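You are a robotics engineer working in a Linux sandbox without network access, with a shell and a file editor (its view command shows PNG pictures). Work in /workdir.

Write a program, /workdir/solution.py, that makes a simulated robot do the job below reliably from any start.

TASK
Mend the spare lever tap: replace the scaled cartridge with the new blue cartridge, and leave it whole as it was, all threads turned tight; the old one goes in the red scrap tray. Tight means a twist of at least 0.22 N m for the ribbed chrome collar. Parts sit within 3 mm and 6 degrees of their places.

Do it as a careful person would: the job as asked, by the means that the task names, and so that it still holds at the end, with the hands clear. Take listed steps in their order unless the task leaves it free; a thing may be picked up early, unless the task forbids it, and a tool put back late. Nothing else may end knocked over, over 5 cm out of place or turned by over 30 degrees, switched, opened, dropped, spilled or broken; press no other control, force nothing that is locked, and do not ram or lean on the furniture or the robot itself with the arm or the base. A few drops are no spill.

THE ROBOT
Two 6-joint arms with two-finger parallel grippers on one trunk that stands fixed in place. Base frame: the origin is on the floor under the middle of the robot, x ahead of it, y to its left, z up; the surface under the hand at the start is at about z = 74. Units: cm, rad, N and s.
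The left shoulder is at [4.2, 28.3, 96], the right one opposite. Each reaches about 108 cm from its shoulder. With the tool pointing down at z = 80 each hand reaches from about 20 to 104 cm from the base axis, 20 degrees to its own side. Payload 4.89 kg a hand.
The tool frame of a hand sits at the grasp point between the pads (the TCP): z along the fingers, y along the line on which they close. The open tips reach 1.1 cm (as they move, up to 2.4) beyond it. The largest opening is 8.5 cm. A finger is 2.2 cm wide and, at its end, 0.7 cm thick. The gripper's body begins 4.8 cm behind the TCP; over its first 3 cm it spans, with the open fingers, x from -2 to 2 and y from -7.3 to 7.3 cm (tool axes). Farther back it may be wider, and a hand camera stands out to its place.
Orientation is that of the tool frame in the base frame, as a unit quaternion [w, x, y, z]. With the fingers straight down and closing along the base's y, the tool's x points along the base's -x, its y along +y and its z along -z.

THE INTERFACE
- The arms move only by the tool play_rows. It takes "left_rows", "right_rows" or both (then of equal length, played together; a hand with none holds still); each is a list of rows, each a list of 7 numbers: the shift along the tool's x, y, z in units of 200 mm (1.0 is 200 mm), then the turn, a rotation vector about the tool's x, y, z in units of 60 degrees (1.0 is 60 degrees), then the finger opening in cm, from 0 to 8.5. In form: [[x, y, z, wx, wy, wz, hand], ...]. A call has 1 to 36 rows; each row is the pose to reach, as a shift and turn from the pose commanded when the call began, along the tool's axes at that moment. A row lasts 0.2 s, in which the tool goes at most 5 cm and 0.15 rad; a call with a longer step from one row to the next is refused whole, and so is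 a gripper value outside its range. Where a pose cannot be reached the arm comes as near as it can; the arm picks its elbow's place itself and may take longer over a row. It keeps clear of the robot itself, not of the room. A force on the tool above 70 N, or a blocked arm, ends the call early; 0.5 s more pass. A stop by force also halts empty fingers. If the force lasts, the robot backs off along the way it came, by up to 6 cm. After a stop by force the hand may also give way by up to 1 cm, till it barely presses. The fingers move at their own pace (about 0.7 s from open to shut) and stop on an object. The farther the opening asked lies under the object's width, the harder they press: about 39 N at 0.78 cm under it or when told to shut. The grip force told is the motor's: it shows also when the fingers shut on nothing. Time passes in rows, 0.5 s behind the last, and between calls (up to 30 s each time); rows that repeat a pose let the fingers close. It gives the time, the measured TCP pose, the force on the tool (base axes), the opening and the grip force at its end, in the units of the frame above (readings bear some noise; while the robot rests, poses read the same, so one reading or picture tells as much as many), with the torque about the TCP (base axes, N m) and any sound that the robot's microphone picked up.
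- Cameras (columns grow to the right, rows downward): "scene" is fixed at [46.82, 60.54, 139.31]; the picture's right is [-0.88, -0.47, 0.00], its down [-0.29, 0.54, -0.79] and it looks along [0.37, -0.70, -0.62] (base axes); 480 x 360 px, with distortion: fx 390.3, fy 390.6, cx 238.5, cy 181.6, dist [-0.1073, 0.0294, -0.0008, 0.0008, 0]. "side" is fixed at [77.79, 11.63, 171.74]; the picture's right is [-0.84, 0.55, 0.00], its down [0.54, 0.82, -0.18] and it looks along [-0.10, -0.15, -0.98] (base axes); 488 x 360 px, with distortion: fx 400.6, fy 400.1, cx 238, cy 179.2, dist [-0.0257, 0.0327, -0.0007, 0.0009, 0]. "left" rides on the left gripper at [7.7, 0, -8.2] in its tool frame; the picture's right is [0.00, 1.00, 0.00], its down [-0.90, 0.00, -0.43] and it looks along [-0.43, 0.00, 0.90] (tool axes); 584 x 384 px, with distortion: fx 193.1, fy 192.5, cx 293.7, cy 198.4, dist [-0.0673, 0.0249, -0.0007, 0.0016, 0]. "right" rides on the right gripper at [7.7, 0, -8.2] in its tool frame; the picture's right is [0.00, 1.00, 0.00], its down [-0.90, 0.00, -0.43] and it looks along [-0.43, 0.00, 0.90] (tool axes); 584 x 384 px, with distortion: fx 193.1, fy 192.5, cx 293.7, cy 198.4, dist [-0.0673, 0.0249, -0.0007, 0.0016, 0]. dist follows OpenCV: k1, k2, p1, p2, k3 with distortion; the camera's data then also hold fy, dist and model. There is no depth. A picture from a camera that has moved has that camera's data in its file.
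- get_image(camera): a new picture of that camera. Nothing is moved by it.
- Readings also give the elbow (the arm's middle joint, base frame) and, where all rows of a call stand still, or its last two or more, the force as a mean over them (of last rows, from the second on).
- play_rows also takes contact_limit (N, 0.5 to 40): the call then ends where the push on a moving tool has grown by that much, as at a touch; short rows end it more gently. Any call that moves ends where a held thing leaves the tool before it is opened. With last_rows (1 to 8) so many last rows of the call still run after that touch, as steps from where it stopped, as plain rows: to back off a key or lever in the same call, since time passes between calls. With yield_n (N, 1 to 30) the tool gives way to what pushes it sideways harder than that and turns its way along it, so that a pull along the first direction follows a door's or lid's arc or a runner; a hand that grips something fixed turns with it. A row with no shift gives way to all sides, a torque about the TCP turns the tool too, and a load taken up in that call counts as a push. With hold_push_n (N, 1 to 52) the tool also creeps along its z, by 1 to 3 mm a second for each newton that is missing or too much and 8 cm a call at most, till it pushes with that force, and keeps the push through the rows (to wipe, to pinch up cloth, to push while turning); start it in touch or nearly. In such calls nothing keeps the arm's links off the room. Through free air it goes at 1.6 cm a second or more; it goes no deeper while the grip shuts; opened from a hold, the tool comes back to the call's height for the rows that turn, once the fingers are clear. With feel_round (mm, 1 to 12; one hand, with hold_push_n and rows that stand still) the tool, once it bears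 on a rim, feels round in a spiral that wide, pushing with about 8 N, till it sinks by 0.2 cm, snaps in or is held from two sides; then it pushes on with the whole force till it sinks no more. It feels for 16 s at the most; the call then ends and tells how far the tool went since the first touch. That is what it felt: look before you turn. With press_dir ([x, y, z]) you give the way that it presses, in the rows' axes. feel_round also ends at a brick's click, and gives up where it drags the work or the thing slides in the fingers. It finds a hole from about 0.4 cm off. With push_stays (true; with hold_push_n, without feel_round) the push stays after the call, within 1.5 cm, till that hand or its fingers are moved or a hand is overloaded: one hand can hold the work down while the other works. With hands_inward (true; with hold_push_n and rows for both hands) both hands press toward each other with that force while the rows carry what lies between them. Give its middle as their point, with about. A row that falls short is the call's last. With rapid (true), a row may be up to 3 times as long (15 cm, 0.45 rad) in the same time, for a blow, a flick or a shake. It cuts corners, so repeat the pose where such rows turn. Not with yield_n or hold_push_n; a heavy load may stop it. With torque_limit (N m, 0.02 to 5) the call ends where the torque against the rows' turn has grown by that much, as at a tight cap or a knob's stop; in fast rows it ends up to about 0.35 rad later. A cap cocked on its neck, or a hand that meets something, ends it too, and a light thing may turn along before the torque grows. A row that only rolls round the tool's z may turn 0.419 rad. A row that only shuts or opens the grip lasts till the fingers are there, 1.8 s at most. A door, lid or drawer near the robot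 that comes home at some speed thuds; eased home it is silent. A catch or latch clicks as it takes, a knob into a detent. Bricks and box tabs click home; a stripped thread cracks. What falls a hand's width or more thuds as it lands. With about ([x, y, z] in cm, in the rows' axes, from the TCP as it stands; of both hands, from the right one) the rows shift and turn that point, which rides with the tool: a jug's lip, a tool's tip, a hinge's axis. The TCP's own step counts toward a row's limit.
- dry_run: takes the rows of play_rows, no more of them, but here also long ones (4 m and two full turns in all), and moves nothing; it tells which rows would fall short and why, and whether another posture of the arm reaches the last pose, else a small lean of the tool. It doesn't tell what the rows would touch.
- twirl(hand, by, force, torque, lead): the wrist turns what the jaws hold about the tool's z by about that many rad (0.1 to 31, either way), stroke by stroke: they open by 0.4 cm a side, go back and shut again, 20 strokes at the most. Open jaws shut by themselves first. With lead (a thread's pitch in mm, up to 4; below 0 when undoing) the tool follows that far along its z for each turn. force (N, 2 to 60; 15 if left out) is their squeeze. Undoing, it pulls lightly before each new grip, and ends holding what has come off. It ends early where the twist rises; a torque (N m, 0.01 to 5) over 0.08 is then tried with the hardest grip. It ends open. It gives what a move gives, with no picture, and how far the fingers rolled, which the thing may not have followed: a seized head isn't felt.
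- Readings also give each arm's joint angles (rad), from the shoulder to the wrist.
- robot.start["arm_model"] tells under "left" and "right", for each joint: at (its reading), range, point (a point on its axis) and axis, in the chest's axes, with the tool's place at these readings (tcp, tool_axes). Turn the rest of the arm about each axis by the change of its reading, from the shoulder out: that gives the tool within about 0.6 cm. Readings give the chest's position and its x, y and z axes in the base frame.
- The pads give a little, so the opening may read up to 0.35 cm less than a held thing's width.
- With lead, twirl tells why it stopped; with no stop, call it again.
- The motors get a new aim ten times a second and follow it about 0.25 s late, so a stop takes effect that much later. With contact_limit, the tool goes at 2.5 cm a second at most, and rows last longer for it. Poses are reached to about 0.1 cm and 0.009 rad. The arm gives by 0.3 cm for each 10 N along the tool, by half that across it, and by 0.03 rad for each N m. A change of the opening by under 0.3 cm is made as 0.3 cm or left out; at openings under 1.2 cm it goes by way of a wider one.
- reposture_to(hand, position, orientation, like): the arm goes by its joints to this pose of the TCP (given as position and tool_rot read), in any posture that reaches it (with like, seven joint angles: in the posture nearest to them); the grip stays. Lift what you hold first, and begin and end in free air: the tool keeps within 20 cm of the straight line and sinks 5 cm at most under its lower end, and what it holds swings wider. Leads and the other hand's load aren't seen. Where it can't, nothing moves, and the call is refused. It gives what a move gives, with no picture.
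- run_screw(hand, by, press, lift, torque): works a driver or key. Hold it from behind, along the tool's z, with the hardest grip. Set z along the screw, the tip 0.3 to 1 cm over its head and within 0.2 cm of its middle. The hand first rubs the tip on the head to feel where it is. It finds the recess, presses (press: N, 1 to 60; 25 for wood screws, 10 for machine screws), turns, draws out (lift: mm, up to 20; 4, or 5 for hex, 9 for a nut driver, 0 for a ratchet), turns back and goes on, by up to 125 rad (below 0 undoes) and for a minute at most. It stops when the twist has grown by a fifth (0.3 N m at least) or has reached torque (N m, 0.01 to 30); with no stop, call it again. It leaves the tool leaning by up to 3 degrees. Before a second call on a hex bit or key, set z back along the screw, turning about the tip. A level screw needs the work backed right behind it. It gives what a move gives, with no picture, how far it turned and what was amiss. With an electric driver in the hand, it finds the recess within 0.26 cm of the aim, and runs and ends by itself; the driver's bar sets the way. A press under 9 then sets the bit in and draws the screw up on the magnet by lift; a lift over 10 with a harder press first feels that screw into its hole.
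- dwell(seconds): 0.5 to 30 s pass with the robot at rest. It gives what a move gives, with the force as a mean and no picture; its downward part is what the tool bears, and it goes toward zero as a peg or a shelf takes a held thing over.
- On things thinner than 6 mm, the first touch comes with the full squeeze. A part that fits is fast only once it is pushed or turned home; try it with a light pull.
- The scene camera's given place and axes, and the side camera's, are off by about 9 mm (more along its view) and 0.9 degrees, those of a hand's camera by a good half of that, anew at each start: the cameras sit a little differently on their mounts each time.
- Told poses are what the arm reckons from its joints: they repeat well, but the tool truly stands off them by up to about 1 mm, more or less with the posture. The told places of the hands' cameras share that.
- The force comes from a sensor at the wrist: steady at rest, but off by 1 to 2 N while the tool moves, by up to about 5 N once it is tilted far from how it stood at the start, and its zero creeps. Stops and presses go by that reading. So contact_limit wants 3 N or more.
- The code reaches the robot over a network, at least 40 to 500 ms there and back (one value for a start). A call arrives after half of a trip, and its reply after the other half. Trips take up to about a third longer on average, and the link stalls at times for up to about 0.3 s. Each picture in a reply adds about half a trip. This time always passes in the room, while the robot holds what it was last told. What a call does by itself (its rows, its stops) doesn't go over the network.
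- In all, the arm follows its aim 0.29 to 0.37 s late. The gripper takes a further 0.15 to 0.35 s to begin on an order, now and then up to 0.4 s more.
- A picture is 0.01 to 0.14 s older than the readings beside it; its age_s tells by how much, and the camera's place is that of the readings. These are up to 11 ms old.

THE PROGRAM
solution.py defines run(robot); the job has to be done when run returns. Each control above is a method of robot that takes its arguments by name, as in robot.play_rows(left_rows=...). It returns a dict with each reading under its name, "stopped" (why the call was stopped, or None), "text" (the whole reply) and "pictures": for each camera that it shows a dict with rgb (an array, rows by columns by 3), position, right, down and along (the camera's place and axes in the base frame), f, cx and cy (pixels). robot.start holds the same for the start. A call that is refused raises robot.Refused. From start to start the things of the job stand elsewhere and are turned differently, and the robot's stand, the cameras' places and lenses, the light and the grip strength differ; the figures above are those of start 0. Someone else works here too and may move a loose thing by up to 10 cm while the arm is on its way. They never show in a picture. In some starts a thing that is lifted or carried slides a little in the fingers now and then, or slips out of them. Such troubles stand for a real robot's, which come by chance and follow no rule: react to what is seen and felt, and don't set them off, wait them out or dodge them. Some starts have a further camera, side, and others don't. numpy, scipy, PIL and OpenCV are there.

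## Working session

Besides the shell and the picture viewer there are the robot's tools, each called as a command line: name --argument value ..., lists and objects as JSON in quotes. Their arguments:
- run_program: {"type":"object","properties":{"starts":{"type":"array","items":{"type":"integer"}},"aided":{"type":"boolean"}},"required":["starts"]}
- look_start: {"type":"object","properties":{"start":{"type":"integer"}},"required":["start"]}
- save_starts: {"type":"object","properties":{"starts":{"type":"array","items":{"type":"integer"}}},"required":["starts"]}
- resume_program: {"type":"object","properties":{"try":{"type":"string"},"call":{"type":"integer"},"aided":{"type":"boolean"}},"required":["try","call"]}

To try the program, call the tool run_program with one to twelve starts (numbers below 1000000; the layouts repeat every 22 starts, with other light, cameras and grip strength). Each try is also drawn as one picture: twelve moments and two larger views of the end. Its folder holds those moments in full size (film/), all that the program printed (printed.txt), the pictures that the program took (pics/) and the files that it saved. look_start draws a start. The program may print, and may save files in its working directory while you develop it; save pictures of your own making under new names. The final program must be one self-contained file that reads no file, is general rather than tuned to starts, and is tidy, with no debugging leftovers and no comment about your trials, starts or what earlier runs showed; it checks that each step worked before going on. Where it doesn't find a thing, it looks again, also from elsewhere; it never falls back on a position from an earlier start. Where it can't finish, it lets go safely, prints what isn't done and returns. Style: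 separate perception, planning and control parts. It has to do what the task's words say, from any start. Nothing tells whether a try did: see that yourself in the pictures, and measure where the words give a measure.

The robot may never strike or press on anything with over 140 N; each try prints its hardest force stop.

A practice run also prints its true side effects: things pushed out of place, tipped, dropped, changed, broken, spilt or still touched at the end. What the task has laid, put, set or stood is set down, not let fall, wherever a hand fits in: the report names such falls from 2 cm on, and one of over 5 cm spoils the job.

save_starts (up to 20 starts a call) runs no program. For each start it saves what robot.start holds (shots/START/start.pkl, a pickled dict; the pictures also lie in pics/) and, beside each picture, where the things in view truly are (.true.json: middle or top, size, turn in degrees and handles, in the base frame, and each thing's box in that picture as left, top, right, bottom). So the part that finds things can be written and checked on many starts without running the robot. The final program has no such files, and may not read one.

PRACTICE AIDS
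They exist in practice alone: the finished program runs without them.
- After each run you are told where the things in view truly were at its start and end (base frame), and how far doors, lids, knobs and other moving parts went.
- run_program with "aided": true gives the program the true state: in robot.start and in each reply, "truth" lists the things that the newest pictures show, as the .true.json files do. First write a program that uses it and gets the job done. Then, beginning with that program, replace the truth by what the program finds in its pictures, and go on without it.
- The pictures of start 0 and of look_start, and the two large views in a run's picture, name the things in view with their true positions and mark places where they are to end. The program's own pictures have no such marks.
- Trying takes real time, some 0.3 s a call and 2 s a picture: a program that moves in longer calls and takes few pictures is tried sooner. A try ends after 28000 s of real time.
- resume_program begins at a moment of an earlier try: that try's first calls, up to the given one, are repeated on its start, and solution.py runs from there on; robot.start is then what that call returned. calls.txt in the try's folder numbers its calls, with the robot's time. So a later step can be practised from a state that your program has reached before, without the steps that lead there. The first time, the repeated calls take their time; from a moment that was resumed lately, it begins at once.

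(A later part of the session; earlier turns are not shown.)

```bash
cd /workdir && cat src/a_head.py src/a_parts.py
```

```text
"""Replace the cartridge of the spare lever tap.

Units are cm, rad, N and N m. Poses are 4 x 4 matrices. The frames of the tap and
of its parts have z up the tap's axis, x toward the spout and y toward the blue dot.
"""
import functools
import itertools
from collections import namedtuple

import cv2
import numpy as np
from scipy import ndimage
from scipy.optimize import least_squares
from scipy.sparse import csr_matrix
from scipy.sparse.csgraph import dijkstra
from scipy.spatial.transform import Rotation

rad = np.radians
UP = np.array([0.0, 0.0, 1.0])


class Trouble(Exception):
    """A step did not work."""


class Dropped(Trouble):
    """A part has left the jaws."""


# ============================================================================
# Geometry
# ============================================================================

def pose(position=(0, 0, 0), rotvec=(0, 0, 0)):
    T = np.eye(4)
    T[:3, :3] = Rotation.from_rotvec(rotvec).as_matrix()
    T[:3, 3] = position
    return T


def shift(x=0.0, y=0.0, z=0.0):
    T = np.eye(4)
    T[:3, 3] = x, y, z
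    return T


def turn(x=0.0, y=0.0, z=0.0):
    return pose(rotvec=(x, y, z))


def motion_matrices(motions):
    """Poses from many rows of a shift and a rotation vector."""
    motions, steps = np.asarray(motions, float), np.tile(np.eye(4), (len(motions), 1, 1))
    steps[:, :3, :3], steps[:, :3, 3] = Rotation.from_rotvec(motions[:, 3:]).as_matrix(), motions[:, :3]
    return steps


def raised(T, height):
    return shift(z=height) @ T


def placed(T, position):
    T = T.copy()
    T[:3, 3] = position
    return T


def inverse(T):
    return np.linalg.inv(T)


def apply(T, points):
    return np.asarray(points, float) @ T[:3, :3].T + T[:3, 3]


def unit(v):
    return v / np.linalg.norm(v, axis=-1, keepdims=True)


def wrap(angle):
    return (angle + np.pi) % (2 * np.pi) - np.pi


def rotvec_of(T):
    return Rotation.from_matrix(T[:3, :3]).as_rotvec()


def tilt_of(T):
    """Angle between a frame's z and the vertical."""
    return float(np.arccos(np.clip(T[2, 2], -1, 1)))


def lean_of(axis):
    """Rotation vector that takes the vertical to `axis` by the shortest way."""
    normal = np.cross(UP, axis)
    size = np.linalg.norm(normal)
    return normal / size * np.arctan2(size, axis[2]) if size > 1e-9 else np.array([np.pi * (axis[2] < 0), 0, 0])


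def yaw_of(T):
    """Heading of a frame's x once the frame is stood upright."""
    x = Rotation.from_rotvec(-lean_of(T[:3, 2])).apply(T[:3, 0])
    return float(np.arctan2(x[1], x[0]))


def gap(A, B):
    """Distance and angle between two poses."""
    D = inverse(A) @ B
    return float(np.linalg.norm(D[:3, 3])), float(np.linalg.norm(rotvec_of(D)))


FLIP = turn(x=np.pi)


def tool_pose(position, yaw, lean=(0, 0, 0)):
    """Fingers down with the hand's camera toward `yaw`, then leaned by a rotation vector."""
    return pose(position, lean) @ turn(z=yaw) @ FLIP


def finger_reach(opening):
    """How far the finger tips stand beyond the TCP."""
    return 1.1 + np.sqrt(5.715 ** 2 - (opening / 2 - 0.55) ** 2) - np.sqrt(5.715 ** 2 - 3.7 ** 2)


# ============================================================================
# The things of the job
# ============================================================================

LEVER, COLLAR, OLD, NEW = "lever", "collar", "old cartridge", "new cartridge"

TABLE_Z = 74.0
BOARD_Z = TABLE_Z + 1.1
BOARD_HALF = (13.45, 30.95)
TRAY_HALF, TRAY_RIM, TRAY_FLOOR = (5.0, 6.0), 2.2, 0.4
RING = 2.4, 0.0, 1.1

# The leaflet's stand, with room for its play, in the frame of the board's middle.
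LEAFLET_FOOT = pose((-15.5, 0, -1.1), (0, rad(-25), 0))
LEAFLET = (-1.5, -25.0, 0.0), (0.0, 25.0, 30.5)

# In the tap's frame, whose origin is on the board's face.
PLATE = (-5.0, -6.5, 0.0), (7.7, 6.5, 1.45)
SPOUT = (0.0, -1.2, 3.6), (11.0, 1.2, 6.5)
BODY = [(2.35, 0.0, 7.55), (2.1, 7.55, 8.5)]
BORE_TOP = 8.5
PLATE_DOTS = np.array([(0, -4.49, 1.48), (0, 4.49, 1.48)])
DOT_RADIUS = 0.85
SEAT = {OLD: 6.3, NEW: 6.3, COLLAR: 7.6, LEVER: 11.05}
SHORT_OF_SEAT = {OLD: 2.0, NEW: 2.0, COLLAR: 1.1, LEVER: 0.7}
THREAD_PITCH, THREAD_TURNS = 0.15, 3.0

# In the parts' own frames, whose origins are in the middle of their undersides.
CARTRIDGE = [(1.75, 0.0, 3.43), (1.3, 3.43, 4.6), (0.55, 4.6, 6.42)]
SECTIONS = {OLD: CARTRIDGE, NEW: CARTRIDGE, COLLAR: [(2.47, 0.0, 2.85)], LEVER: [(2.08, 0.0, 2.9)]}
WIDTH = {OLD: 3.5, NEW: 3.5, COLLAR: 4.94, LEVER: 4.15}
HANDLE = (0.0, -0.88, 2.1), (8.8, 0.88, 3.1)
NECK_DOTS = np.array([(0, -0.84, 4.61), (0, 0.84, 4.61)])
MIDDLE = {OLD: (0, 0, 1.9), NEW: (0, 0, 1.9), COLLAR: (0, 0, 1.45), LEVER: (0, 0, 1.55)}

# The ways in which each part can lie on a flat face, the upright one first.
ON_SIDE = pose((0, 0, 1.75), (0, np.pi / 2, 0))
RESTS = {
    OLD: [np.eye(4), ON_SIDE], NEW: [np.eye(4), ON_SIDE],
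    COLLAR: [np.eye(4), raised(ON_SIDE, 0.72), pose((0, 0, 2.85), (np.pi, 0, 0))],
    LEVER: [np.eye(4), *(pose((0, 0, 2.05), (0, rad(7), 0)) @ turn(x=side * np.pi / 2) for side in (-1, 1)),
            pose((0, 0, 3.1), (np.pi, 0, 0))]}

# Tints against the white table top: the logarithms of red over green and of blue over green.
BOARD_TINT, PLATE_TINT = (-0.163, 0.015), (-0.08, 0.137)


class Solid:
    """A box, or the cylinder inside it, that takes up room."""

    def __init__(self, T, low, high, is_round=False):
        self.pose, self.frame = T, inverse(T)
        self.middle = (np.array(low, float) + high) / 2
        self.half = (np.array(high, float) - low) / 2
        self.is_round = is_round

    def distance(self, points):
        p = np.abs(apply(self.frame, points) - self.middle)
        if self.is_round:
            q = np.stack([np.hypot(p[..., 0], p[..., 1]) - self.half[0], p[..., 2] - self.half[2]], -1)
        else:
            q = p - self.half
        return np.linalg.norm(np.maximum(q, 0), axis=-1) + np.minimum(q.max(-1), 0)

    def corners(self, margin=0.0):
        angles = np.linspace(0, 2 * np.pi, 16, endpoint=False)
        around = np.column_stack([np.cos(angles), np.sin(angles)])
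        around = around if self.is_round else around / np.abs(around).max(1, keepdims=True)
        points = np.array([(x, y, z) for x, y in around for z in (-1, 1)])
        return apply(self.pose, self.middle + points * (self.half + margin))


def drum(T, radius, low, high):
    return Solid(T, (-radius, -radius, low), (radius, radius, high), True)


def part_solids(name, T):
    return [drum(T, *section) for section in SECTIONS[name]] + [Solid(T, *HANDLE)] * (name == LEVER)


def within(T, points, low, high):
    """Whether points lie over a rectangle in a frame's x-y plane."""
    local = apply(inverse(T), points)[..., :2]
    return np.all((local > low[:2]) & (local < high[:2]), -1)


class Bench:
    """What is known of the bench: the poses of the board, the tap, the tray, the ring and the parts."""

    def __init__(self):
        self.board = self.tap = self.tray = self.ring = None
        self.parts, self.leaflet = {}, LEAFLET_FOOT

    def put(self, name, T):
        """Note where a part has been found. If the leaflet was thought to be there, it stands farther back."""
        self.parts[name] = T
        corners = np.vstack([solid.corners() for solid in part_solids(name, T)])
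        x, y, _ = apply(inverse(self.board @ self.leaflet), corners).T
        if np.abs(y).min() < 18 and -4.5 < x.min() < 0:
            self.leaflet = self.leaflet @ shift(x.min())

    def seat(self, name):
        return self.tap @ shift(z=SEAT[name])

    def move_tap(self, tap):
        """Note a new pose of the tap, which the parts on it follow."""
        for name in filter(self.is_on_tap, list(self.parts)):
            self.parts[name] = tap @ inverse(self.tap) @ self.parts[name]
        self.tap = tap

    def is_on_tap(self, name):
        """Whether a part sits straight on the tap, at its seat or a little short of it."""
        if name not in self.parts:
            return False
        off = inverse(self.seat(name)) @ self.parts[name]
        return np.hypot(*off[:2, 3]) < 0.5 and -0.6 < off[2, 3] < SHORT_OF_SEAT[name] and tilt_of(off) < 0.15

    def solids(self, without=(), only=None):
        groups = {"floor": [Solid(shift(z=TABLE_Z), (-200, -200, -50), (200, 200, 0))]}
        if self.board is not None:
            groups["floor"].append(Solid(self.board, (*np.negative(BOARD_HALF), -2), (*BOARD_HALF, 0)))
            groups["leaflet"] = [Solid(self.board @ self.leaflet, *LEAFLET)]
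        if self.tap is not None:
            groups["plate"] = [Solid(self.tap, *PLATE)]
            groups["tap"] = [Solid(self.tap, *SPOUT), *(drum(self.tap, *section) for section in BODY)]
        if self.tray is not None:
            x, y = TRAY_HALF
            groups["floor"].append(Solid(self.tray, (-x, -y, 0), (x, y, TRAY_FLOOR)))
            groups["tray"] = [Solid(self.tray @ turn(z=quarter * np.pi / 2), (a - 0.3, -b, 0), (a, b, TRAY_RIM))
                              for quarter, (a, b) in enumerate(((x, y), (y, x)) * 2)]
        if self.ring is not None:
            groups["ring"] = [drum(self.ring, *RING)]
        groups.update({name: part_solids(name, T) for name, T in self.parts.items()})
        return [solid for name in only or groups if name not in without for solid in groups[name]]

    def on_board(self, points, margin=0.0):
        half = np.subtract(BOARD_HALF, margin)
        return within(self.board, points, -half, half)

    def in_tray(self, points, margin=0.0):
        half = np.subtract(TRAY_HALF, margin)
        return within(self.tray, points, -half, half)

    def floor(self, points):
        """Height of the table, the board, the tray's floor or the tap's plate under the points."""
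        height = np.where(self.on_board(points), BOARD_Z, TABLE_Z)
        height = np.where(self.in_tray(points), self.tray[2, 3] + TRAY_FLOOR, height)
        return np.where(within(self.tap, points, *PLATE), self.tap[2, 3] + PLATE[1][2], height)
```

```bash
cd /workdir && sed -n '264,274p' runs/028_start53/calls.txt | cut -c1-400; grep -n "^\[26[5-9]\|^\[27[0-5]" runs/028_start53/log.txt | cut -c1-260; ls runs/028_start53 | head -80 | tr '\n' ' '
```

```text
264 552.0 s play_rows
265 553.2 s dwell
266 554.7 s play_rows
267 554.8 s get_image
268 560.3 s play_rows
269 561.6 s play_rows
270 563.4 s dwell
271 564.9 s play_rows
272 568.4 s play_rows
273 569.6 s play_rows
274 571.2 s dwell
190:[265 553s] grip collar -> None | at [ 93.14 -29.    77.55] w5.00 F[0.3 0.6 2.9] 
191:[265 553s] take collar -> None | at [ 93.14 -29.    77.55] w5.00 F[0.3 0.6 2.9] 
192:[266 555s] touch 14 -> False | at [ 93.1  -29.02  78.66] w5.00 F[ 0.2  0.  -1.2] 
193:[267 555s] look 58
194:[267 555s] find_held collar -> ([ 93.17 -28.92  76.19] y-133.4 t1.8, 0.571) ERR [ 0.13  0.16 -0.01] tilt 0 yaw -43.0 
195:[269 562s] !!!!! Trouble the right hand met something on its way to [86.5 -4.  91.6] ['fit_collar', 'start_collar', 'hold_over_tap', 'go', 'glide', 'glide'] [87.33 -6.1  92.72]
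196:[271 565s] touch 14 -> False | at [87.32 -6.16 93.89] w4.36 F[ 0.4 -0.2 -1.6] 
197:[275 575s] touch 3.500 -> True | at [ 78.81 -14.9   79.71] w4.36 F[ 0.  -0.5  1.4] 
001.pkl 002.pkl 003.pkl 004.pkl 005.pkl 006.pkl 007.pkl 008.pkl 009.pkl 010.pkl 011.pkl 012.pkl 013.pkl 014.pkl 015.pkl 016.pkl 017.pkl 018.pkl 019.pkl 020.pkl 021.pkl 022.pkl 023.pkl 024.pkl 025.pkl 026.pkl 027.pkl 028.pkl 029.pkl 030.pkl 031.pkl 032.pkl 033.pkl 034.pkl 035.pkl 036.pkl 037.pkl 038.pkl 039.pkl 040.pkl 041.pkl 042.pkl 043.pkl 044.pkl 045.pkl 046.pkl 047.pkl 048.pkl 049.pkl 050.pkl 051.pkl 052.pkl 053.pkl 054.pkl 055.pkl 056.pkl 057.pkl 058.pkl 059.pkl 060.pkl 061.pkl 062.pkl 063.pkl 064.pkl 065.pkl 066.pkl 067.pkl 068.pkl 069.pkl 070.pkl 071.pkl 072.pkl 073.pkl 074.pkl 075.pkl calls.txt film film.png log.txt pics 
```

```bash
cd /workdir && grep -h "find_held" runs/02[0-8]_start*/log.txt | wc -l; grep -l "met something on its way to" runs/0[12]*_start*/log.txt; grep -h "met something on its way to" runs/0[12]*_start*/log.txt | cut -c1-200
```

```text
899
runs/025_start40/log.txt
runs/028_start53/log.txt
[122 235s] !!!!! Trouble the right hand met something on its way to [76.4 -9.  88.7] ['fit_new', 'start_new', 'hold_over_tap', 'go', 'glide', 'glide'] [ 76.92 -11.35  89.12]
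[269 562s] !!!!! Trouble the right hand met something on its way to [86.5 -4.  91.6] ['fit_collar', 'start_collar', 'hold_over_tap', 'go', 'glide', 'glide'] [87.33 -6.1  92.72]
```

```bash
cd /workdir && cat src/b_view.py src/b_bench.py
```

```text
# ============================================================================
# Perception
# ============================================================================

class View:
    """One picture with the place and the lens of its camera.

    Colours are kept as logarithms: lightness, red against green and blue against green.
    `before` may hold an earlier view from the same place.
    """

    def __init__(self, picture, mount=np.eye(4), white=(0.0, 0.0)):
        axes = np.column_stack([picture["right"], picture["down"], picture["along"]])
        self.told = pose(picture["position"], Rotation.from_matrix(axes).as_rotvec())
        self.camera = self.told @ mount
        self.focal = np.array([picture["f"], picture.get("fy", picture["f"])])
        self.centre = np.array([picture["cx"], picture["cy"]])
        self.dist = np.array(picture.get("dist", np.zeros(5)), float)
        self.rgb = cv2.GaussianBlur(np.asarray(picture["rgb"], np.float32), (0, 0), 0.6) + 12
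        red, green, blue = np.log(self.rgb).transpose(2, 0, 1)
        self.colour = np.dstack([(red + green + blue) / 3, red - green - white[0], blue - green - white[1]])
        self.colour = self.colour.astype(np.float32)
        self.size = np.array(self.rgb.shape[1::-1])
        self.hidden = np.zeros(self.rgb.shape[:2], np.float32)
        self.tool = self.before = None

    @property
    def eye(self):
        return self.camera[:3, 3]

    def project(self, points, camera=None):
        """Pixels of points in the base frame; far outside the picture for those that it cannot show."""
        camera = self.camera if camera is None else camera
        local = (np.asarray(points, float) - camera[:3, 3]) @ camera[:3, :3]
        depth = np.maximum(local[..., 2], 1e-3)
        x, y = local[..., 0] / depth, local[..., 1] / depth
        k1, k2, p1, p2, k3 = self.dist
        widest = 1.2 * np.sum((self.size / 2 / self.focal) ** 2)
        r2 = np.minimum(x * x + y * y, widest)
        radial = 1 + r2 * (k1 + r2 * (k2 + r2 * k3))
        near = r2 < widest
        u = x * radial + near * (2 * p1 * x * y + p2 * (r2 + 2 * x * x))
        v = y * radial + near * (2 * p2 * x * y + p1 * (r2 + 2 * y * y))
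        return np.stack([u, v], -1) * self.focal + self.centre

    def rays(self, pixels):
        """Unit directions in the base frame along which the pixels look."""
        pixels = np.asarray(pixels, float)
        matrix = np.array([[self.focal[0], 0, self.centre[0]], [0, self.focal[1], self.centre[1]], [0, 0, 1]])
        flat = cv2.undistortPoints(pixels.reshape(-1, 1, 2), matrix, self.dist).reshape(-1, 2)
        local = np.column_stack([flat, np.ones(len(flat))])
        return unit(local @ self.camera[:3, :3].T).reshape(*pixels.shape[:-1], 3)

    def at_height(self, pixels, z):
        rays = self.rays(pixels)
        return self.eye + rays * ((z - self.eye[2]) / np.minimum(rays[..., 2], -1e-3))[..., None]

    def cover(self, corners):
        """Mask of the pixels that a convex thing with these corners covers."""
        pairs = np.array(list(itertools.combinations(corners[::max(1, len(corners) // 32)], 2)))
        points = (pairs[:, :1] + np.linspace(0, 1, 7)[:, None] * (pairs[:, 1:] - pairs[:, :1])).reshape(-1, 3)
        points = points[(points - self.eye) @ self.camera[:3, 2] > 0.5]
        mask = np.zeros(self.hidden.shape, np.uint8)
        if len(points):
            cv2.fillConvexPoly(mask, cv2.convexHull(np.round(self.project(points)).astype(np.int32)), 1)
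        return mask > 0

    def hide_hand(self, tool, opening):
        self.tool = tool
        half, tip = opening / 2, finger_reach(opening)
        pad = [(1.15, half, tip), (1.15, half + 0.8, tip), (1.15, half, tip - 3.8), (1.15, half + 1.3, tip - 2.4)]
        link = [(1.4, half, tip - 3.8), (1.4, half + 1.5, tip - 3.1), (2.0, half - 0.1, tip - 4.8),
                (1.4, half + 3.0, tip - 4.2), (2.0, 0.6, -7.5), (1.5, 6.8, -7.5)]
        for corners, side in itertools.product((pad, link), (-1, 1)):
            self.hidden[self.cover(apply(tool, [(s * x, side * y, z) for x, y, z in corners for s in (-1, 1)]))] = 1
        self.hidden[self.cover(apply(tool, list(itertools.product((-2, 2), (-4, 4), (-4.8, -9)))))] = 1

    def shows(self, pixels):
        """Whether the pixels lie in the picture and clear of the fingers."""
        inside = np.all((pixels > 2) & (pixels < self.size - 3), -1)
        return inside & (sample(self.hidden, pixels) < 0.5)


def hide_solids(view, solids):
    for solid in solids:
        view.hidden[view.cover(solid.corners())] = 1


def sample(image, pixels):
    """Values of an image between its pixels."""
    pixels = np.asarray(pixels)
    flat = np.clip(pixels.reshape(-1, 2), -10, 5000).astype(np.float32)
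    grid = np.resize(flat, (max(1, -(-len(flat) // 512)), 512, 2)) if len(flat) else np.zeros((1, 512, 2), np.float32)
    values = cv2.remap(image, grid, None, cv2.INTER_LINEAR, borderMode=cv2.BORDER_REPLICATE)
    return values.reshape(-1, *image.shape[2:])[:len(flat)].reshape(*pixels.shape[:-1], *image.shape[2:])


def grid_on(T, low, high, step):
    """Points of a rectangle in the x-y plane of a frame, as an array of rows (x) by columns (y)."""
    x, y = (np.arange(a, b + step / 2, step) for a, b in zip(low, high))
    local = np.stack([*np.meshgrid(x, y, indexing="ij"), np.zeros((len(x), len(y)))], -1)
    return apply(T, local)


def ramp(value, low, high):
    return np.clip((value - low) / (high - low), 0, 1)


def colour_map(view, points):
    """Colours at points in the base frame, and where the picture shows them."""
    pixels = view.project(points)
    return sample(view.colour, pixels), view.shows(pixels)


def greenness(colour):
    return ramp(-np.hypot(colour[..., 1] - BOARD_TINT[0], colour[..., 2] - BOARD_TINT[1]), -0.1, -0.04)


def redness(colour):
    return ramp(colour[..., 1] - np.abs(colour[..., 2]), 0.1, 0.45)


def blueness(colour):
    return ramp(colour[..., 2] - 0.5 * colour[..., 1], 0.28, 0.58)


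def tan(colour):
    return ramp(-colour[..., 2], 0.06, 0.15) * (1 - redness(colour) * (colour[..., 1] > 0.4))


def table_tint(view):
    """Tint of the white table top in a picture, which is the camera's colour cast."""
    colour, seen = colour_map(view, grid_on(shift(z=TABLE_Z), (40, -50), (115, 50), 1.0))
    colour = colour[seen & (colour[..., 0] < np.log(245))]
    return np.median(colour[colour[:, 0] > np.percentile(colour[:, 0], 60), 1:], 0)


def best_rectangle(view, feature, frame, reach, half, band, step, yaws):
    """Pose at which a rectangle is best filled with a feature that its surroundings lack, and the contrast."""
    best = (-np.inf, None)
    inner, outer = (tuple(2 * int(round((h + extra) / step)) + 1 for h in half[::-1]) for extra in (0, band))
    for yaw in yaws:
        points = grid_on(frame @ turn(z=yaw), (-reach, -reach), (reach, reach), step)
        colour, seen = colour_map(view, points)
        value = (seen * (feature(colour) - 0.5)).astype(np.float32)
        inside, both = (cv2.boxFilter(value, -1, size, normalize=False, borderType=cv2.BORDER_CONSTANT)
                        for size in (inner, outer))
        score = inside / np.prod(inner) - (both - inside) / (np.prod(outer) - np.prod(inner))
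        index = np.unravel_index(np.argmax(score), score.shape)
        if score[index] > best[0]:
            best = float(score[index]), placed(frame @ turn(z=yaw), points[index])
    return best[1], best[0]


def find_board(view):
    """Pose of the green board's middle, up to a half turn, or None."""
    frame = shift(75, 0, BOARD_Z)
    board, _ = best_rectangle(view, greenness, frame, 75, BOARD_HALF, 3, 0.75, rad(np.arange(0, 180, 4)))
    board, contrast = best_rectangle(view, greenness, board, 40, BOARD_HALF, 2, 0.25, rad(np.arange(-3, 3.1, 0.5)))
    return board if contrast > 0.5 else None


def board_edges(view, board, reach):
    """Points along the board's four edges, their outward normals and the pixels at which the green ends."""
    points, normals = [], []
    for axis, sign in itertools.product((0, 1), (-1, 1)):
        for along in np.arange(1.5, 2 * BOARD_HALF[1 - axis] - 1, 1.0) - BOARD_HALF[1 - axis]:
            normals.append(np.roll([sign, 0], axis).tolist() + [0])
            points.append(np.roll([sign * BOARD_HALF[axis], along], axis).tolist() + [0])
    points, normals = np.array(points), np.array(normals, float)
    pixels, across = outline_in(view, apply(board, points), np.cross(UP, normals) @ board[:3, :3].T)
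    outward = view.project(apply(board, points + 0.1 * normals)) - pixels
    across *= np.sign(np.sum(across * outward, 1))[:, None]
    steps = np.arange(-reach - 4, reach + 4.1, 0.25)
    lines = pixels[:, None] + steps[:, None] * across[:, None]
    colour = sample(view.colour, lines)
    inside, outside = colour[:, :6].mean(1), colour[:, -6:].mean(1)
    light = np.exp(colour[..., 0])
    share = (light - np.exp(inside[:, :1])) / np.maximum(np.exp(outside[:, :1]) - np.exp(inside[:, :1]), 1)
    good = view.shows(lines).all(1) & (greenness(inside) > 0.6) & (np.abs(outside[:, 1:]).max(1) < 0.06)
    good &= (outside[:, 0] > inside[:, 0] + 0.15) & (share.min(1) > -0.25) & (share.max(1) < 1.3)
    where = steps[-1] + 0.125 - 0.25 * np.clip(share, 0, 1).sum(1)
    return points[good], across[good], (pixels + where[:, None] * across)[good]


def outline_in(view, points, tangents):
    """Pixels of points on an outline and the outline's normals in the picture."""
    pixels = view.project(points)
    along = view.project(points + 0.01 * tangents) - pixels
    along /= np.maximum(np.linalg.norm(along, axis=-1, keepdims=True), 1e-9)
    return pixels, along[..., ::-1] * (1, -1)


def find_dots(view, frame, reach, feature, radius):
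    """Middles of the whole round dots of a colour that lie in a frame's x-y plane, near its origin."""
    step = radius / 8
    points = grid_on(frame, (-reach, -reach), (reach, reach), step)
    colour, seen = colour_map(view, points)
    value = feature(colour).astype(np.float32)
    offsets = np.hypot(*np.mgrid[-14:15, -14:15]) / 8
    disc, around = offsets < 0.8, (offsets > 1.35) & (offsets < 1.7)
    score = cv2.filter2D(value, -1, (disc / disc.sum() - 2 * around / around.sum()).astype(np.float32))
    dots = []
    for i, j in np.argwhere((score == ndimage.maximum_filter(score, 17)) & (score > 0.55)):
        window = slice(i - 14, i + 15), slice(j - 14, j + 15)
        if value[window].shape != offsets.shape or not seen[window][offsets < 1.5].all():
            continue
        weight = value[window] * (offsets < 1.5)
        spots = points[window].reshape(-1, 3)
        middle = np.average(spots, 0, weight.ravel())
        spread = np.sqrt(np.linalg.eigvalsh(np.cov(spots[:, :2].T, aweights=weight.ravel()))) * 2 / radius
        if 0.82 < spread[0] and spread[1] < min(1.3, 1.2 * spread[0]):
            dots.append(middle)
    return dots


def plate_dots(view, tap, reach):
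    """The plate's dots near their expected places, as pairs of a point in the tap's frame and a pixel."""
    pairs = []
    for point, feature in zip(PLATE_DOTS, (redness, blueness)):
        expected = tap @ shift(*point)
        dots = find_dots(view, expected, reach + 2 * DOT_RADIUS, feature, DOT_RADIUS)
        if dots:
            pairs.append((point, view.project(min(dots, key=lambda dot: np.linalg.norm(dot - expected[:3, 3])))))
    return pairs


def tap_between(red, blue, height):
    """The tap's pose from the places of its plate's dots."""
    return pose((*(red + blue)[:2] / 2, height), (0, 0, np.arctan2(*(blue - red)[1::-1]) - np.pi / 2))


def find_tap(views, board):
    """Pose of the tap, from a red and a blue dot at the right distance anywhere on the board, or None."""
    level = board @ shift(z=PLATE_DOTS[0, 2])
    reds, blues = (np.array([dot for view in views for dot in find_dots(view, level, 24, feature, DOT_RADIUS)])
                   for feature in (redness, blueness))
    best = 0, None
    for red, blue in itertools.product(reds, blues):
        if abs(np.linalg.norm(blue - red) - 2 * PLATE_DOTS[1, 1]) < 0.5:
            alike = [dots[np.linalg.norm(dots - dot, axis=1) < 0.7] for dots, dot in ((reds, red), (blues, blue))]
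            support = len(alike[0]) * len(alike[1])
            if support > best[0]:
                best = support, tap_between(*(np.median(dots, 0) for dots in alike), board[2, 3])
    return best[1]


def follow_tap(view, tap):
    """The tap's pose from one picture, if it is within a centimetre of where it was; else None."""
    expected = apply(tap, PLATE_DOTS)
    dots = np.array([view.at_height(pixel, expected[0, 2]) for _, pixel in plate_dots(view, tap, 1.2)])
    if len(dots) == 2 and abs(np.linalg.norm(dots[1] - dots[0]) - 2 * PLATE_DOTS[1, 1]) < 0.25:
        return tap_between(*dots, tap[2, 3])
    if len(dots):
        return tap if np.linalg.norm(expected - dots[:, None], axis=2).min() < 0.3 else None
    around = expected[:, None] + circle((0, 0, 0), 1.6 * DOT_RADIUS)[0]
    return None if view.shows(view.project(around)).all(1).any() else tap


def find_tray(view, near, reach):
    """Pose of the red tray around a pose, or None. Its outline is the rim, or the foot of the walls that show."""
    half, level = np.add(TRAY_HALF, 0.2), placed(near, (*near[:2, 3], BOARD_Z + TRAY_RIM / 2))
    tray, _ = best_rectangle(view, redness, level, reach + 9, half, 1.5, 0.4, rad(np.arange(-90, 90, 6)))
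    tray = raised(tray, -TRAY_RIM / 2)
    rim, outward = rounded(np.multiply(TRAY_HALF, [(1, 1), (-1, 1), (-1, -1), (1, -1)]).tolist(), 0.8, 0.5)
    for span, band in ((2.0, 0.6), (0.5, 0.3), (0.15, 0.2)):
        shows_wall = np.sum((apply(inverse(tray), view.eye)[:2] - rim) * outward, 1, keepdims=True) > 0
        sides = np.array([np.hstack([rim + (offset - 0.2 * shows_wall) * outward, np.where(shows_wall, 0.2, TRAY_RIM)])
                          for offset in (-band, band)])
        steps = np.linspace(-span, span, 13)
        trials = tray @ motion_matrices([(x, y, 0, 0, 0, yaw / 12) for x in steps for y in steps for yaw in steps[::2]])
        colour, seen = colour_map(view, np.array([apply(T, sides) for T in trials]))
        contrasts = np.mean(-np.diff(redness(colour), axis=1)[:, 0] * seen.all(1), 1)
        tray = trials[np.argmax(contrasts)]
    return tray if contrasts.max() > 0.35 else None


def find_ring(view, board):
    """Pose of the tan ring on the board, or None."""
    ring, contrast = best_rectangle(view, tan, raised(board, RING[2]), 32, (2.2, 2.2), 1, 0.25, [0])
    return raised(ring, -RING[2]) if contrast > 0.2 else None


def calibrate(views, mount, board, tap, reach):
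    """Fit the camera's true place on the hand, the board and the tap to pictures from several sides.

    Returns these three poses and the mean miss of the plate's dots in pixels.
    """
    edges = [board_edges(view, board, reach) for view in views]
    dots = [plate_dots(view, tap, 0.2 * reach + 0.4) if tap is not None else [] for view in views]

    def unpack(p):
        moved = board @ pose(p[6:9], (0, 0, p[9]))
        return (mount @ pose(p[:3], p[3:6]), moved,
                None if tap is None else tap @ pose((p[10], p[11], moved[2, 3] - tap[2, 3]), (0, 0, p[12])))

    def dot_misses(p):
        new_mount, _, new_tap = unpack(p)
        return np.ravel([view.project(apply(new_tap, point), view.told @ new_mount) - pixel
                         for view, pairs in zip(views, dots) for point, pixel in pairs])

    def misses(p):
        new_mount, new_board, _ = unpack(p)
        terms = [new_mount[:3, 3] / 2, rotvec_of(new_mount) / 0.04, 0.01 * p[10:],
                 [(new_board[2, 3] - BOARD_Z) / 0.02], 3 * dot_misses(p)]
        for view, (points, across, pixels) in zip(views, edges):
            outward = np.sign(points) * (np.abs(points) >= (*BOARD_HALF, 1))
            eye = apply(inverse(new_board), view.eye)
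            slope = np.sum(outward * (eye - points), 1) / eye[2]
            flank = outward * (slope * np.where(slope > 0, 0.8, 0.18))[:, None]
            miss = view.project(apply(new_board, points + flank), view.told @ new_mount) - pixels
            terms.append(0.3 * np.sum(miss * across, 1))
        return np.concatenate(terms)

    p = least_squares(misses, np.zeros(13), loss="soft_l1", f_scale=0.3).x
    for view in views:
        view.camera = view.told @ unpack(p)[0]
    return (*unpack(p), dot_misses(p))
```

```bash
cd /workdir && cat src/b_shape.py; echo; echo -------; 
```

```text
def rounded(corners, radius, spacing):
    """Points and outward normals along a closed counter-clockwise polygon whose corners are rounded.

    A corner may carry its own radius as a third number.
    """
    arcs = []
    for before, corner, after in zip([corners[-1], *corners], corners, [*corners[1:], corners[0]]):
        size = corner[2] if len(corner) > 2 else radius
        a, b = unit(np.subtract(corner[:2], before[:2])), unit(np.subtract(after[:2], corner[:2]))
        bend = np.arctan2(a[0] * b[1] - a[1] * b[0], a @ b)
        angles = np.arctan2(-a[0], a[1]) + np.linspace(0, bend, 2 + int(abs(bend) * max(7, size / spacing)))
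        fan = np.column_stack([np.cos(angles), np.sin(angles)])
        start = corner[:2] - a * size * np.tan(abs(bend) / 2)
        arcs.append((start + np.sign(bend) * size * (fan - fan[0]), fan))
    points, normals = [], []
    for (arc, fan), (following, _) in zip(arcs, arcs[1:] + arcs[:1]):
        count = int(np.linalg.norm(following[0] - arc[-1]) / spacing)
        points += [arc, np.linspace(arc[-1], following[0], count + 2)[1:-1]]
        normals += [fan, np.tile(fan[-1], (count, 1))]
    return np.vstack(points), np.vstack(normals)


class Turned:
    """A body of revolution about z, from its counter-clockwise profile in radius and height."""

    def __init__(self, profile):
        flat, normal = rounded(profile, 0.05, 0.12)
        keep = flat[:, 0] > 0.1
        angles = np.linspace(0, 2 * np.pi, 97, endpoint=False)[:, None]
        self.points, self.normals = (
            np.dstack(np.broadcast_arrays(v[:, 0] * np.cos(angles), v[:, 0] * np.sin(angles), v[:, 1]))
            for v in (flat[keep], normal[keep]))
        section = np.zeros((400, 200), np.uint8)
        for side in (1, -1):
            cv2.fillPoly(section, [np.round((flat * (side, 1) + 0.4) * 50).astype(np.int32)], 1)
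        self.section = cv2.erode(section, np.ones((5, 5), np.uint8)) > 0

    def holds(self, points):
        r = np.minimum(np.hypot(points[..., 0], points[..., 1]) + 0.4, 3.9)
        z = np.clip(points[..., 2] + 0.4, 0, 7.9)
        return self.section[(z * 50 + 0.5).astype(int), (r * 50 + 0.5).astype(int)]


class Bar:
    """A bar with rounded edges that runs from one (x, z) to another and tapers by `taper` on one flank."""

    def __init__(self, start, end, half, taper=0.0, edge=0.1):
        dx, dz = np.subtract(end, start)
        T = pose((start[0], 0, start[1]), (0, np.arctan2(dx, dz), 0))
        self.frame, self.half, self.length, self.taper = inverse(T), np.array(half), np.hypot(dx, dz), taper
        x, y = half
        section, around = rounded([(x, -y), (x, y), (-x, y), (-x, -y)], edge, 0.15)
        side, normal = rounded([(-1, 0), (0, 0), (0, self.length), (-1, self.length)], edge, 0.15)
        keep = (side[:, 0] > -min(half)) & (normal[:, 0] >= -1e-6)
        side, normal = side[keep], normal[keep]
        flat = section[:, None] + np.maximum(side[:, :1], -edge) * around[:, None]
        flat = flat * (1 + np.minimum(side[:, :1] + edge, 0) / min(half))
        flat[..., 0] += (flat[..., 0] > 0) * taper * (1 - side[:, 1] / self.length)
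        self.points = apply(T, np.dstack([flat, np.broadcast_to(side[:, 1], flat.shape[:2])]))
        self.normals = np.dstack([normal[:, :1] * around[:, None], np.broadcast_to(normal[:, 1], flat.shape[:2])])
        self.normals = self.normals @ T[:3, :3].T

    def holds(self, points):
        x, y, z = np.moveaxis(apply(self.frame, points), -1, 0)
        thick, wide = self.half - 0.05
        return ((-thick < x) & (x < thick + self.taper * (1 - z / self.length)) & (np.abs(y) < wide)
                & (0.05 < z) & (z < self.length - 0.05))


def circle(middle, radius, face=1):
    """A circle on an up-facing or down-facing face: its points, their outward directions and the face's normal."""
    angles = np.linspace(0, 2 * np.pi, max(16, int(radius * 40)), endpoint=False)
    out = np.column_stack([np.cos(angles), np.sin(angles), 0 * angles])
    return np.array(middle) + radius * out, out, np.tile(face * UP, (len(out), 1))


def stroke(start, end, face=1):
    """A straight line on such a face."""
    along = np.subtract(end, start)
    points = np.linspace(start, end, int(np.linalg.norm(along) / 0.08))
    return points, np.tile(unit(np.cross(along, UP)), (len(points), 1)), np.tile(face * UP, (len(points), 1))


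def zero_line(body, values):
    """Points at which a function over a body's surface passes zero, with the normals and the line's tangents."""
    found = []
    slopes, spans = np.gradient(values), np.gradient(body.points, axis=(0, 1))
    for di, dj in ((1, 0), (0, 1)):
        i, j = np.nonzero((values * np.roll(values, (-di, -dj), (0, 1)))[:, :-1] < 0)
        here, there = (i, j), ((i + di) % len(values), j + dj)
        share = (values[here] / (values[here] - values[there]))[:, None]
        tangents = spans[0][here] * slopes[1][here][:, None] - spans[1][here] * slopes[0][here][:, None]
        found.append((body.points[here] * (1 - share) + body.points[there] * share, body.normals[here], tangents))
    return [np.vstack(field) for field in zip(*found)]


HORIZON = -0.15


def mirrored_rise(normals, back, up=UP):
    """How steeply the line of sight rises after a mirror; `back` points to the eye."""
    return 2 * np.sum(normals * back, -1) * (normals @ up) - back @ up


class Shape:
    """A part as the camera sees it: its surface, and the lines that show on its faces."""

    def __init__(self, bodies, marks, is_chrome=False):
        self.bodies, self.is_chrome = bodies, is_chrome
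        points = np.vstack([body.points.reshape(-1, 3) for body in bodies])
        normals = np.vstack([body.normals.reshape(-1, 3) for body in bodies])
        areas = np.concatenate([np.linalg.norm(np.cross(*np.gradient(body.points, axis=(0, 1))), axis=-1).ravel()
                                for body in bodies])
        bare = ~self.holds(points)
        self.points, self.normals = points[bare], normals[bare]
        self.marks = [np.vstack(field) for field in zip(*marks)]
        order = np.random.default_rng(0).permutation(bare.sum())
        total = np.cumsum(areas[bare][order])
        patches = order[np.searchsorted(total, (np.arange(320) + 0.5) / 320 * total[-1])]
        self.patches, self.patch_normals = self.points[patches], self.normals[patches]

    def holds(self, points):
        return np.any([body.holds(points) for body in self.bodies], 0)

    def in_sight(self, points, eye):
        """Whether the part itself leaves the points visible from an eye, all in its frame."""
        steps = 0.15 * 1.2 ** np.arange(23)
        return ~self.holds(points[:, None] + steps[:, None] * unit(eye - points)[:, None]).any(1)

    def outline(self, view, T):
        """Points in the part's frame at which its picture has edges, their pixels and the edges' normals.

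        Chrome that lies on the bench melts into it where it mirrors it, so there its edge is the mirrored horizon.
        """
        eye = apply(inverse(T), view.eye)
        facing = np.abs(np.sum(self.normals * unit(eye - self.points), 1))
        lies_low = self.is_chrome and T[2, 3] < BOARD_Z + 5.5
        rim = np.flatnonzero(facing < 0.1 * (not lies_low))
        rim = rim[np.argsort(facing[rim])]
        marks, outward, faces = self.marks
        bright = mirrored_rise(faces, unit(eye - marks), T[2, :3]) > (HORIZON if lies_low else -2)
        lines = [(marks[bright], faces[bright], np.cross(UP, outward[bright]))]
        lines += [zero_line(body, mirrored_rise(body.normals, unit(eye - body.points), T[2, :3]) - HORIZON)
                  for body in self.bodies * int(lies_low)]
        points, normals, tangents = (np.vstack(field) for field in zip(*lines))
        shown = np.sum(normals * unit(eye - points), 1) > 0.15
        points = np.vstack([self.points[rim], points[shown]])
        tangents = unit(np.vstack([np.cross(self.normals[rim], eye - self.points[rim]), tangents[shown]]) + 1e-12)
        visible = self.in_sight(points, eye)
        pixels, across = outline_in(view, apply(T, points[visible]), tangents[visible] @ T[:3, :3].T)
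        _, first = np.unique(np.round(pixels / 2) @ (1, 4096), return_index=True)
        return points[visible][first], pixels[first], across[first]


def make_shapes():
    cartridge = Shape(
        [Turned([(0, 0), (1.74, 0, 0.14), (1.74, 3.43, 0.14), (1.285, 3.43), (1.285, 4.61), (0, 4.61)]),
         Bar((0, 4.4), (0, 6.42), (0.45, 0.45), edge=0.08)],
        [circle((0, 0, 3.43), 1.3), circle((0, 0, 4.61), 1.27), *(circle(dot, 0.31) for dot in NECK_DOTS)])
    collar = Shape(
        [Turned([(2.15, 0), (2.47, 0), (2.47, 1.0, 1.0), (2.38, 2.3, 1.0), (2.02, 2.72, 0.8), (1.48, 2.92, 0.2),
                 (1.36, 2.92), (1.36, 2.06), (2.15, 2.06)])],
        [circle((0, 0, 2.92), 1.36), circle((0, 0, 0), 2.15, -1), circle((0, 0, 0), 2.45, -1)], True)
    socket = [(0.5, 0.5, 0), (-0.5, 0.5, 0), (-0.5, -0.5, 0), (0.5, -0.5, 0)]
    lever = Shape(
        [Turned([(0, 0), (2.05, 0), (2.05, 2.28, 0.88), (1.0, 2.97, 1.5), (0, 3.07)]),
         Bar((1.0, 2.18), (3.4, 2.62), (0.19, 0.865), 0.3), Bar((3.3, 2.6), (8.75, 2.89), (0.19, 0.865), 0.25)],
        [stroke((8.58, -0.715, 3.08), (8.58, 0.715, 3.08)), circle((0, 0, 0), 2.03, -1),
         *(stroke(a, b, -1) for a, b in zip(socket, socket[1:] + socket[:1])),
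         *(stroke((x0, y, z0), (x1, y, z1)) for y in (-0.715, 0.715)
           for x0, z0, x1, z1 in ((2.0, 2.57, 3.3, 2.79), (3.3, 2.79, 8.58, 3.08)))], True)
    return {OLD: cartridge, NEW: cartridge, COLLAR: collar, LEVER: lever}


SHAPES = make_shapes()


def edges_near(view, pixels, across, reach):
    """Offsets and strengths (0 to 1) of the edges that cross short lines through the pixels."""
    steps = np.arange(-reach - 1, reach + 1.1, 0.5)
    along = across[:, ::-1] * (1, -1)
    lines = pixels[:, None] + steps[:, None] * across[:, None]
    profile = sum(sample(view.rgb, lines + side * along[:, None]) for side in (-1.2, 0, 1.2)) / 3
    change = profile[:, 2:] - profile[:, :-2]
    level = profile[:, 1:-1].mean(-1)
    grey = change.mean(-1)
    size = np.sqrt(grey ** 2 + 2 * np.sum((change - grey[..., None]) ** 2, -1))
    before, middle, after = size[:, :-2], size[:, 1:-1], size[:, 2:]
    offsets = steps[2:-2] + 0.25 * (before - after) / np.minimum(before - 2 * middle + after, -1e-6)
    contrast = np.maximum(middle - 1.5, 0) / level[:, 1:-1]
    strengths = (middle > before) & (middle >= after)
    return np.clip(offsets, -reach - 1, reach + 1), strengths * contrast ** 2 / (contrast ** 2 + 0.05 ** 2)


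def agreement(offsets, strengths, width):
    """For each line: the edge's offset as the near edges make it likely, and the trust in it."""
    weights = strengths * np.exp(-0.5 * (offsets / width) ** 2)
    total = weights.sum(1)
    return np.sum(weights * offsets, 1) / np.maximum(total, 1e-9), total / (total + 0.25)


def moved(T, frame, motion):
    """A pose after a shift and a turn that are given in another frame."""
    return frame @ pose(motion[:3], motion[3:]) @ inverse(frame) @ T


def open_outline(shape, view, T, solids):
    """The stretches of a part's outline that neither the hand nor other things hide."""
    points, pixels, across = shape.outline(view, T)
    points = apply(T, points)
    keep = view.shows(pixels - 1.5 * across) & view.shows(pixels + 1.5 * across)
    sight = points[:, None] + (0.1 * 1.35 ** np.arange(17))[:, None] * unit(view.eye - points)[:, None]
    for solid in solids:
        keep &= solid.distance(sight).min(1) > 0
    return points[keep], pixels[keep], across[keep]


def pixel_motion(view, points, frame):
    """How the pixels of points move with each shift along and each turn about a frame's axes."""
    pixels = view.project(points)
    return np.stack([(view.project(apply(moved(np.eye(4), frame, 1e-4 * motion), points)) - pixels) / 1e-4
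                     for motion in np.eye(6)], -1)


def refine(shape, views, T, frame, spread, solids=(), widths=(1.7, 1.2, 0.9, 0.7, 0.7)):
    """Lay a part's outline on the edges in the pictures.

    `spread` tells how far it may have shifted along and turned about the axes of `frame`.
    Returns the pose and the share of the outline that the pictures bear out.
    """
    motion, stiffness, share = np.zeros(6), np.diag(1 / np.square(spread)), 0.0
    for width in widths:
        slopes, offsets, strengths = [], [], []
        for view in views:
            points, pixels, across = open_outline(shape, view, moved(T, frame, motion), solids)
            slopes.append(np.einsum("ni,nik->nk", across, pixel_motion(view, points, frame @ shift(*motion[:3]))))
            for store, values in zip((offsets, strengths), edges_near(view, pixels, across, np.ceil(2.5 * width))):
                store.append(values)
        slopes, offsets, strengths = np.vstack(slopes), np.vstack(offsets), np.vstack(strengths)
        if len(slopes) < 20:
            return T, 0.0
        step = np.zeros(6)
        for _ in range(5):
            rest, trust = agreement(offsets - (slopes @ step)[:, None], strengths, width)
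            weighted = slopes.T * (0.4 * trust)
            step += np.linalg.solve(weighted @ slopes + stiffness, weighted @ rest - stiffness @ (motion + step))
        motion += step
        share = np.max(strengths * np.exp(-0.5 * ((offsets - (slopes @ step)[:, None]) / 0.7) ** 2), 1).mean()
    return moved(T, frame, motion), float(share)

-------
```

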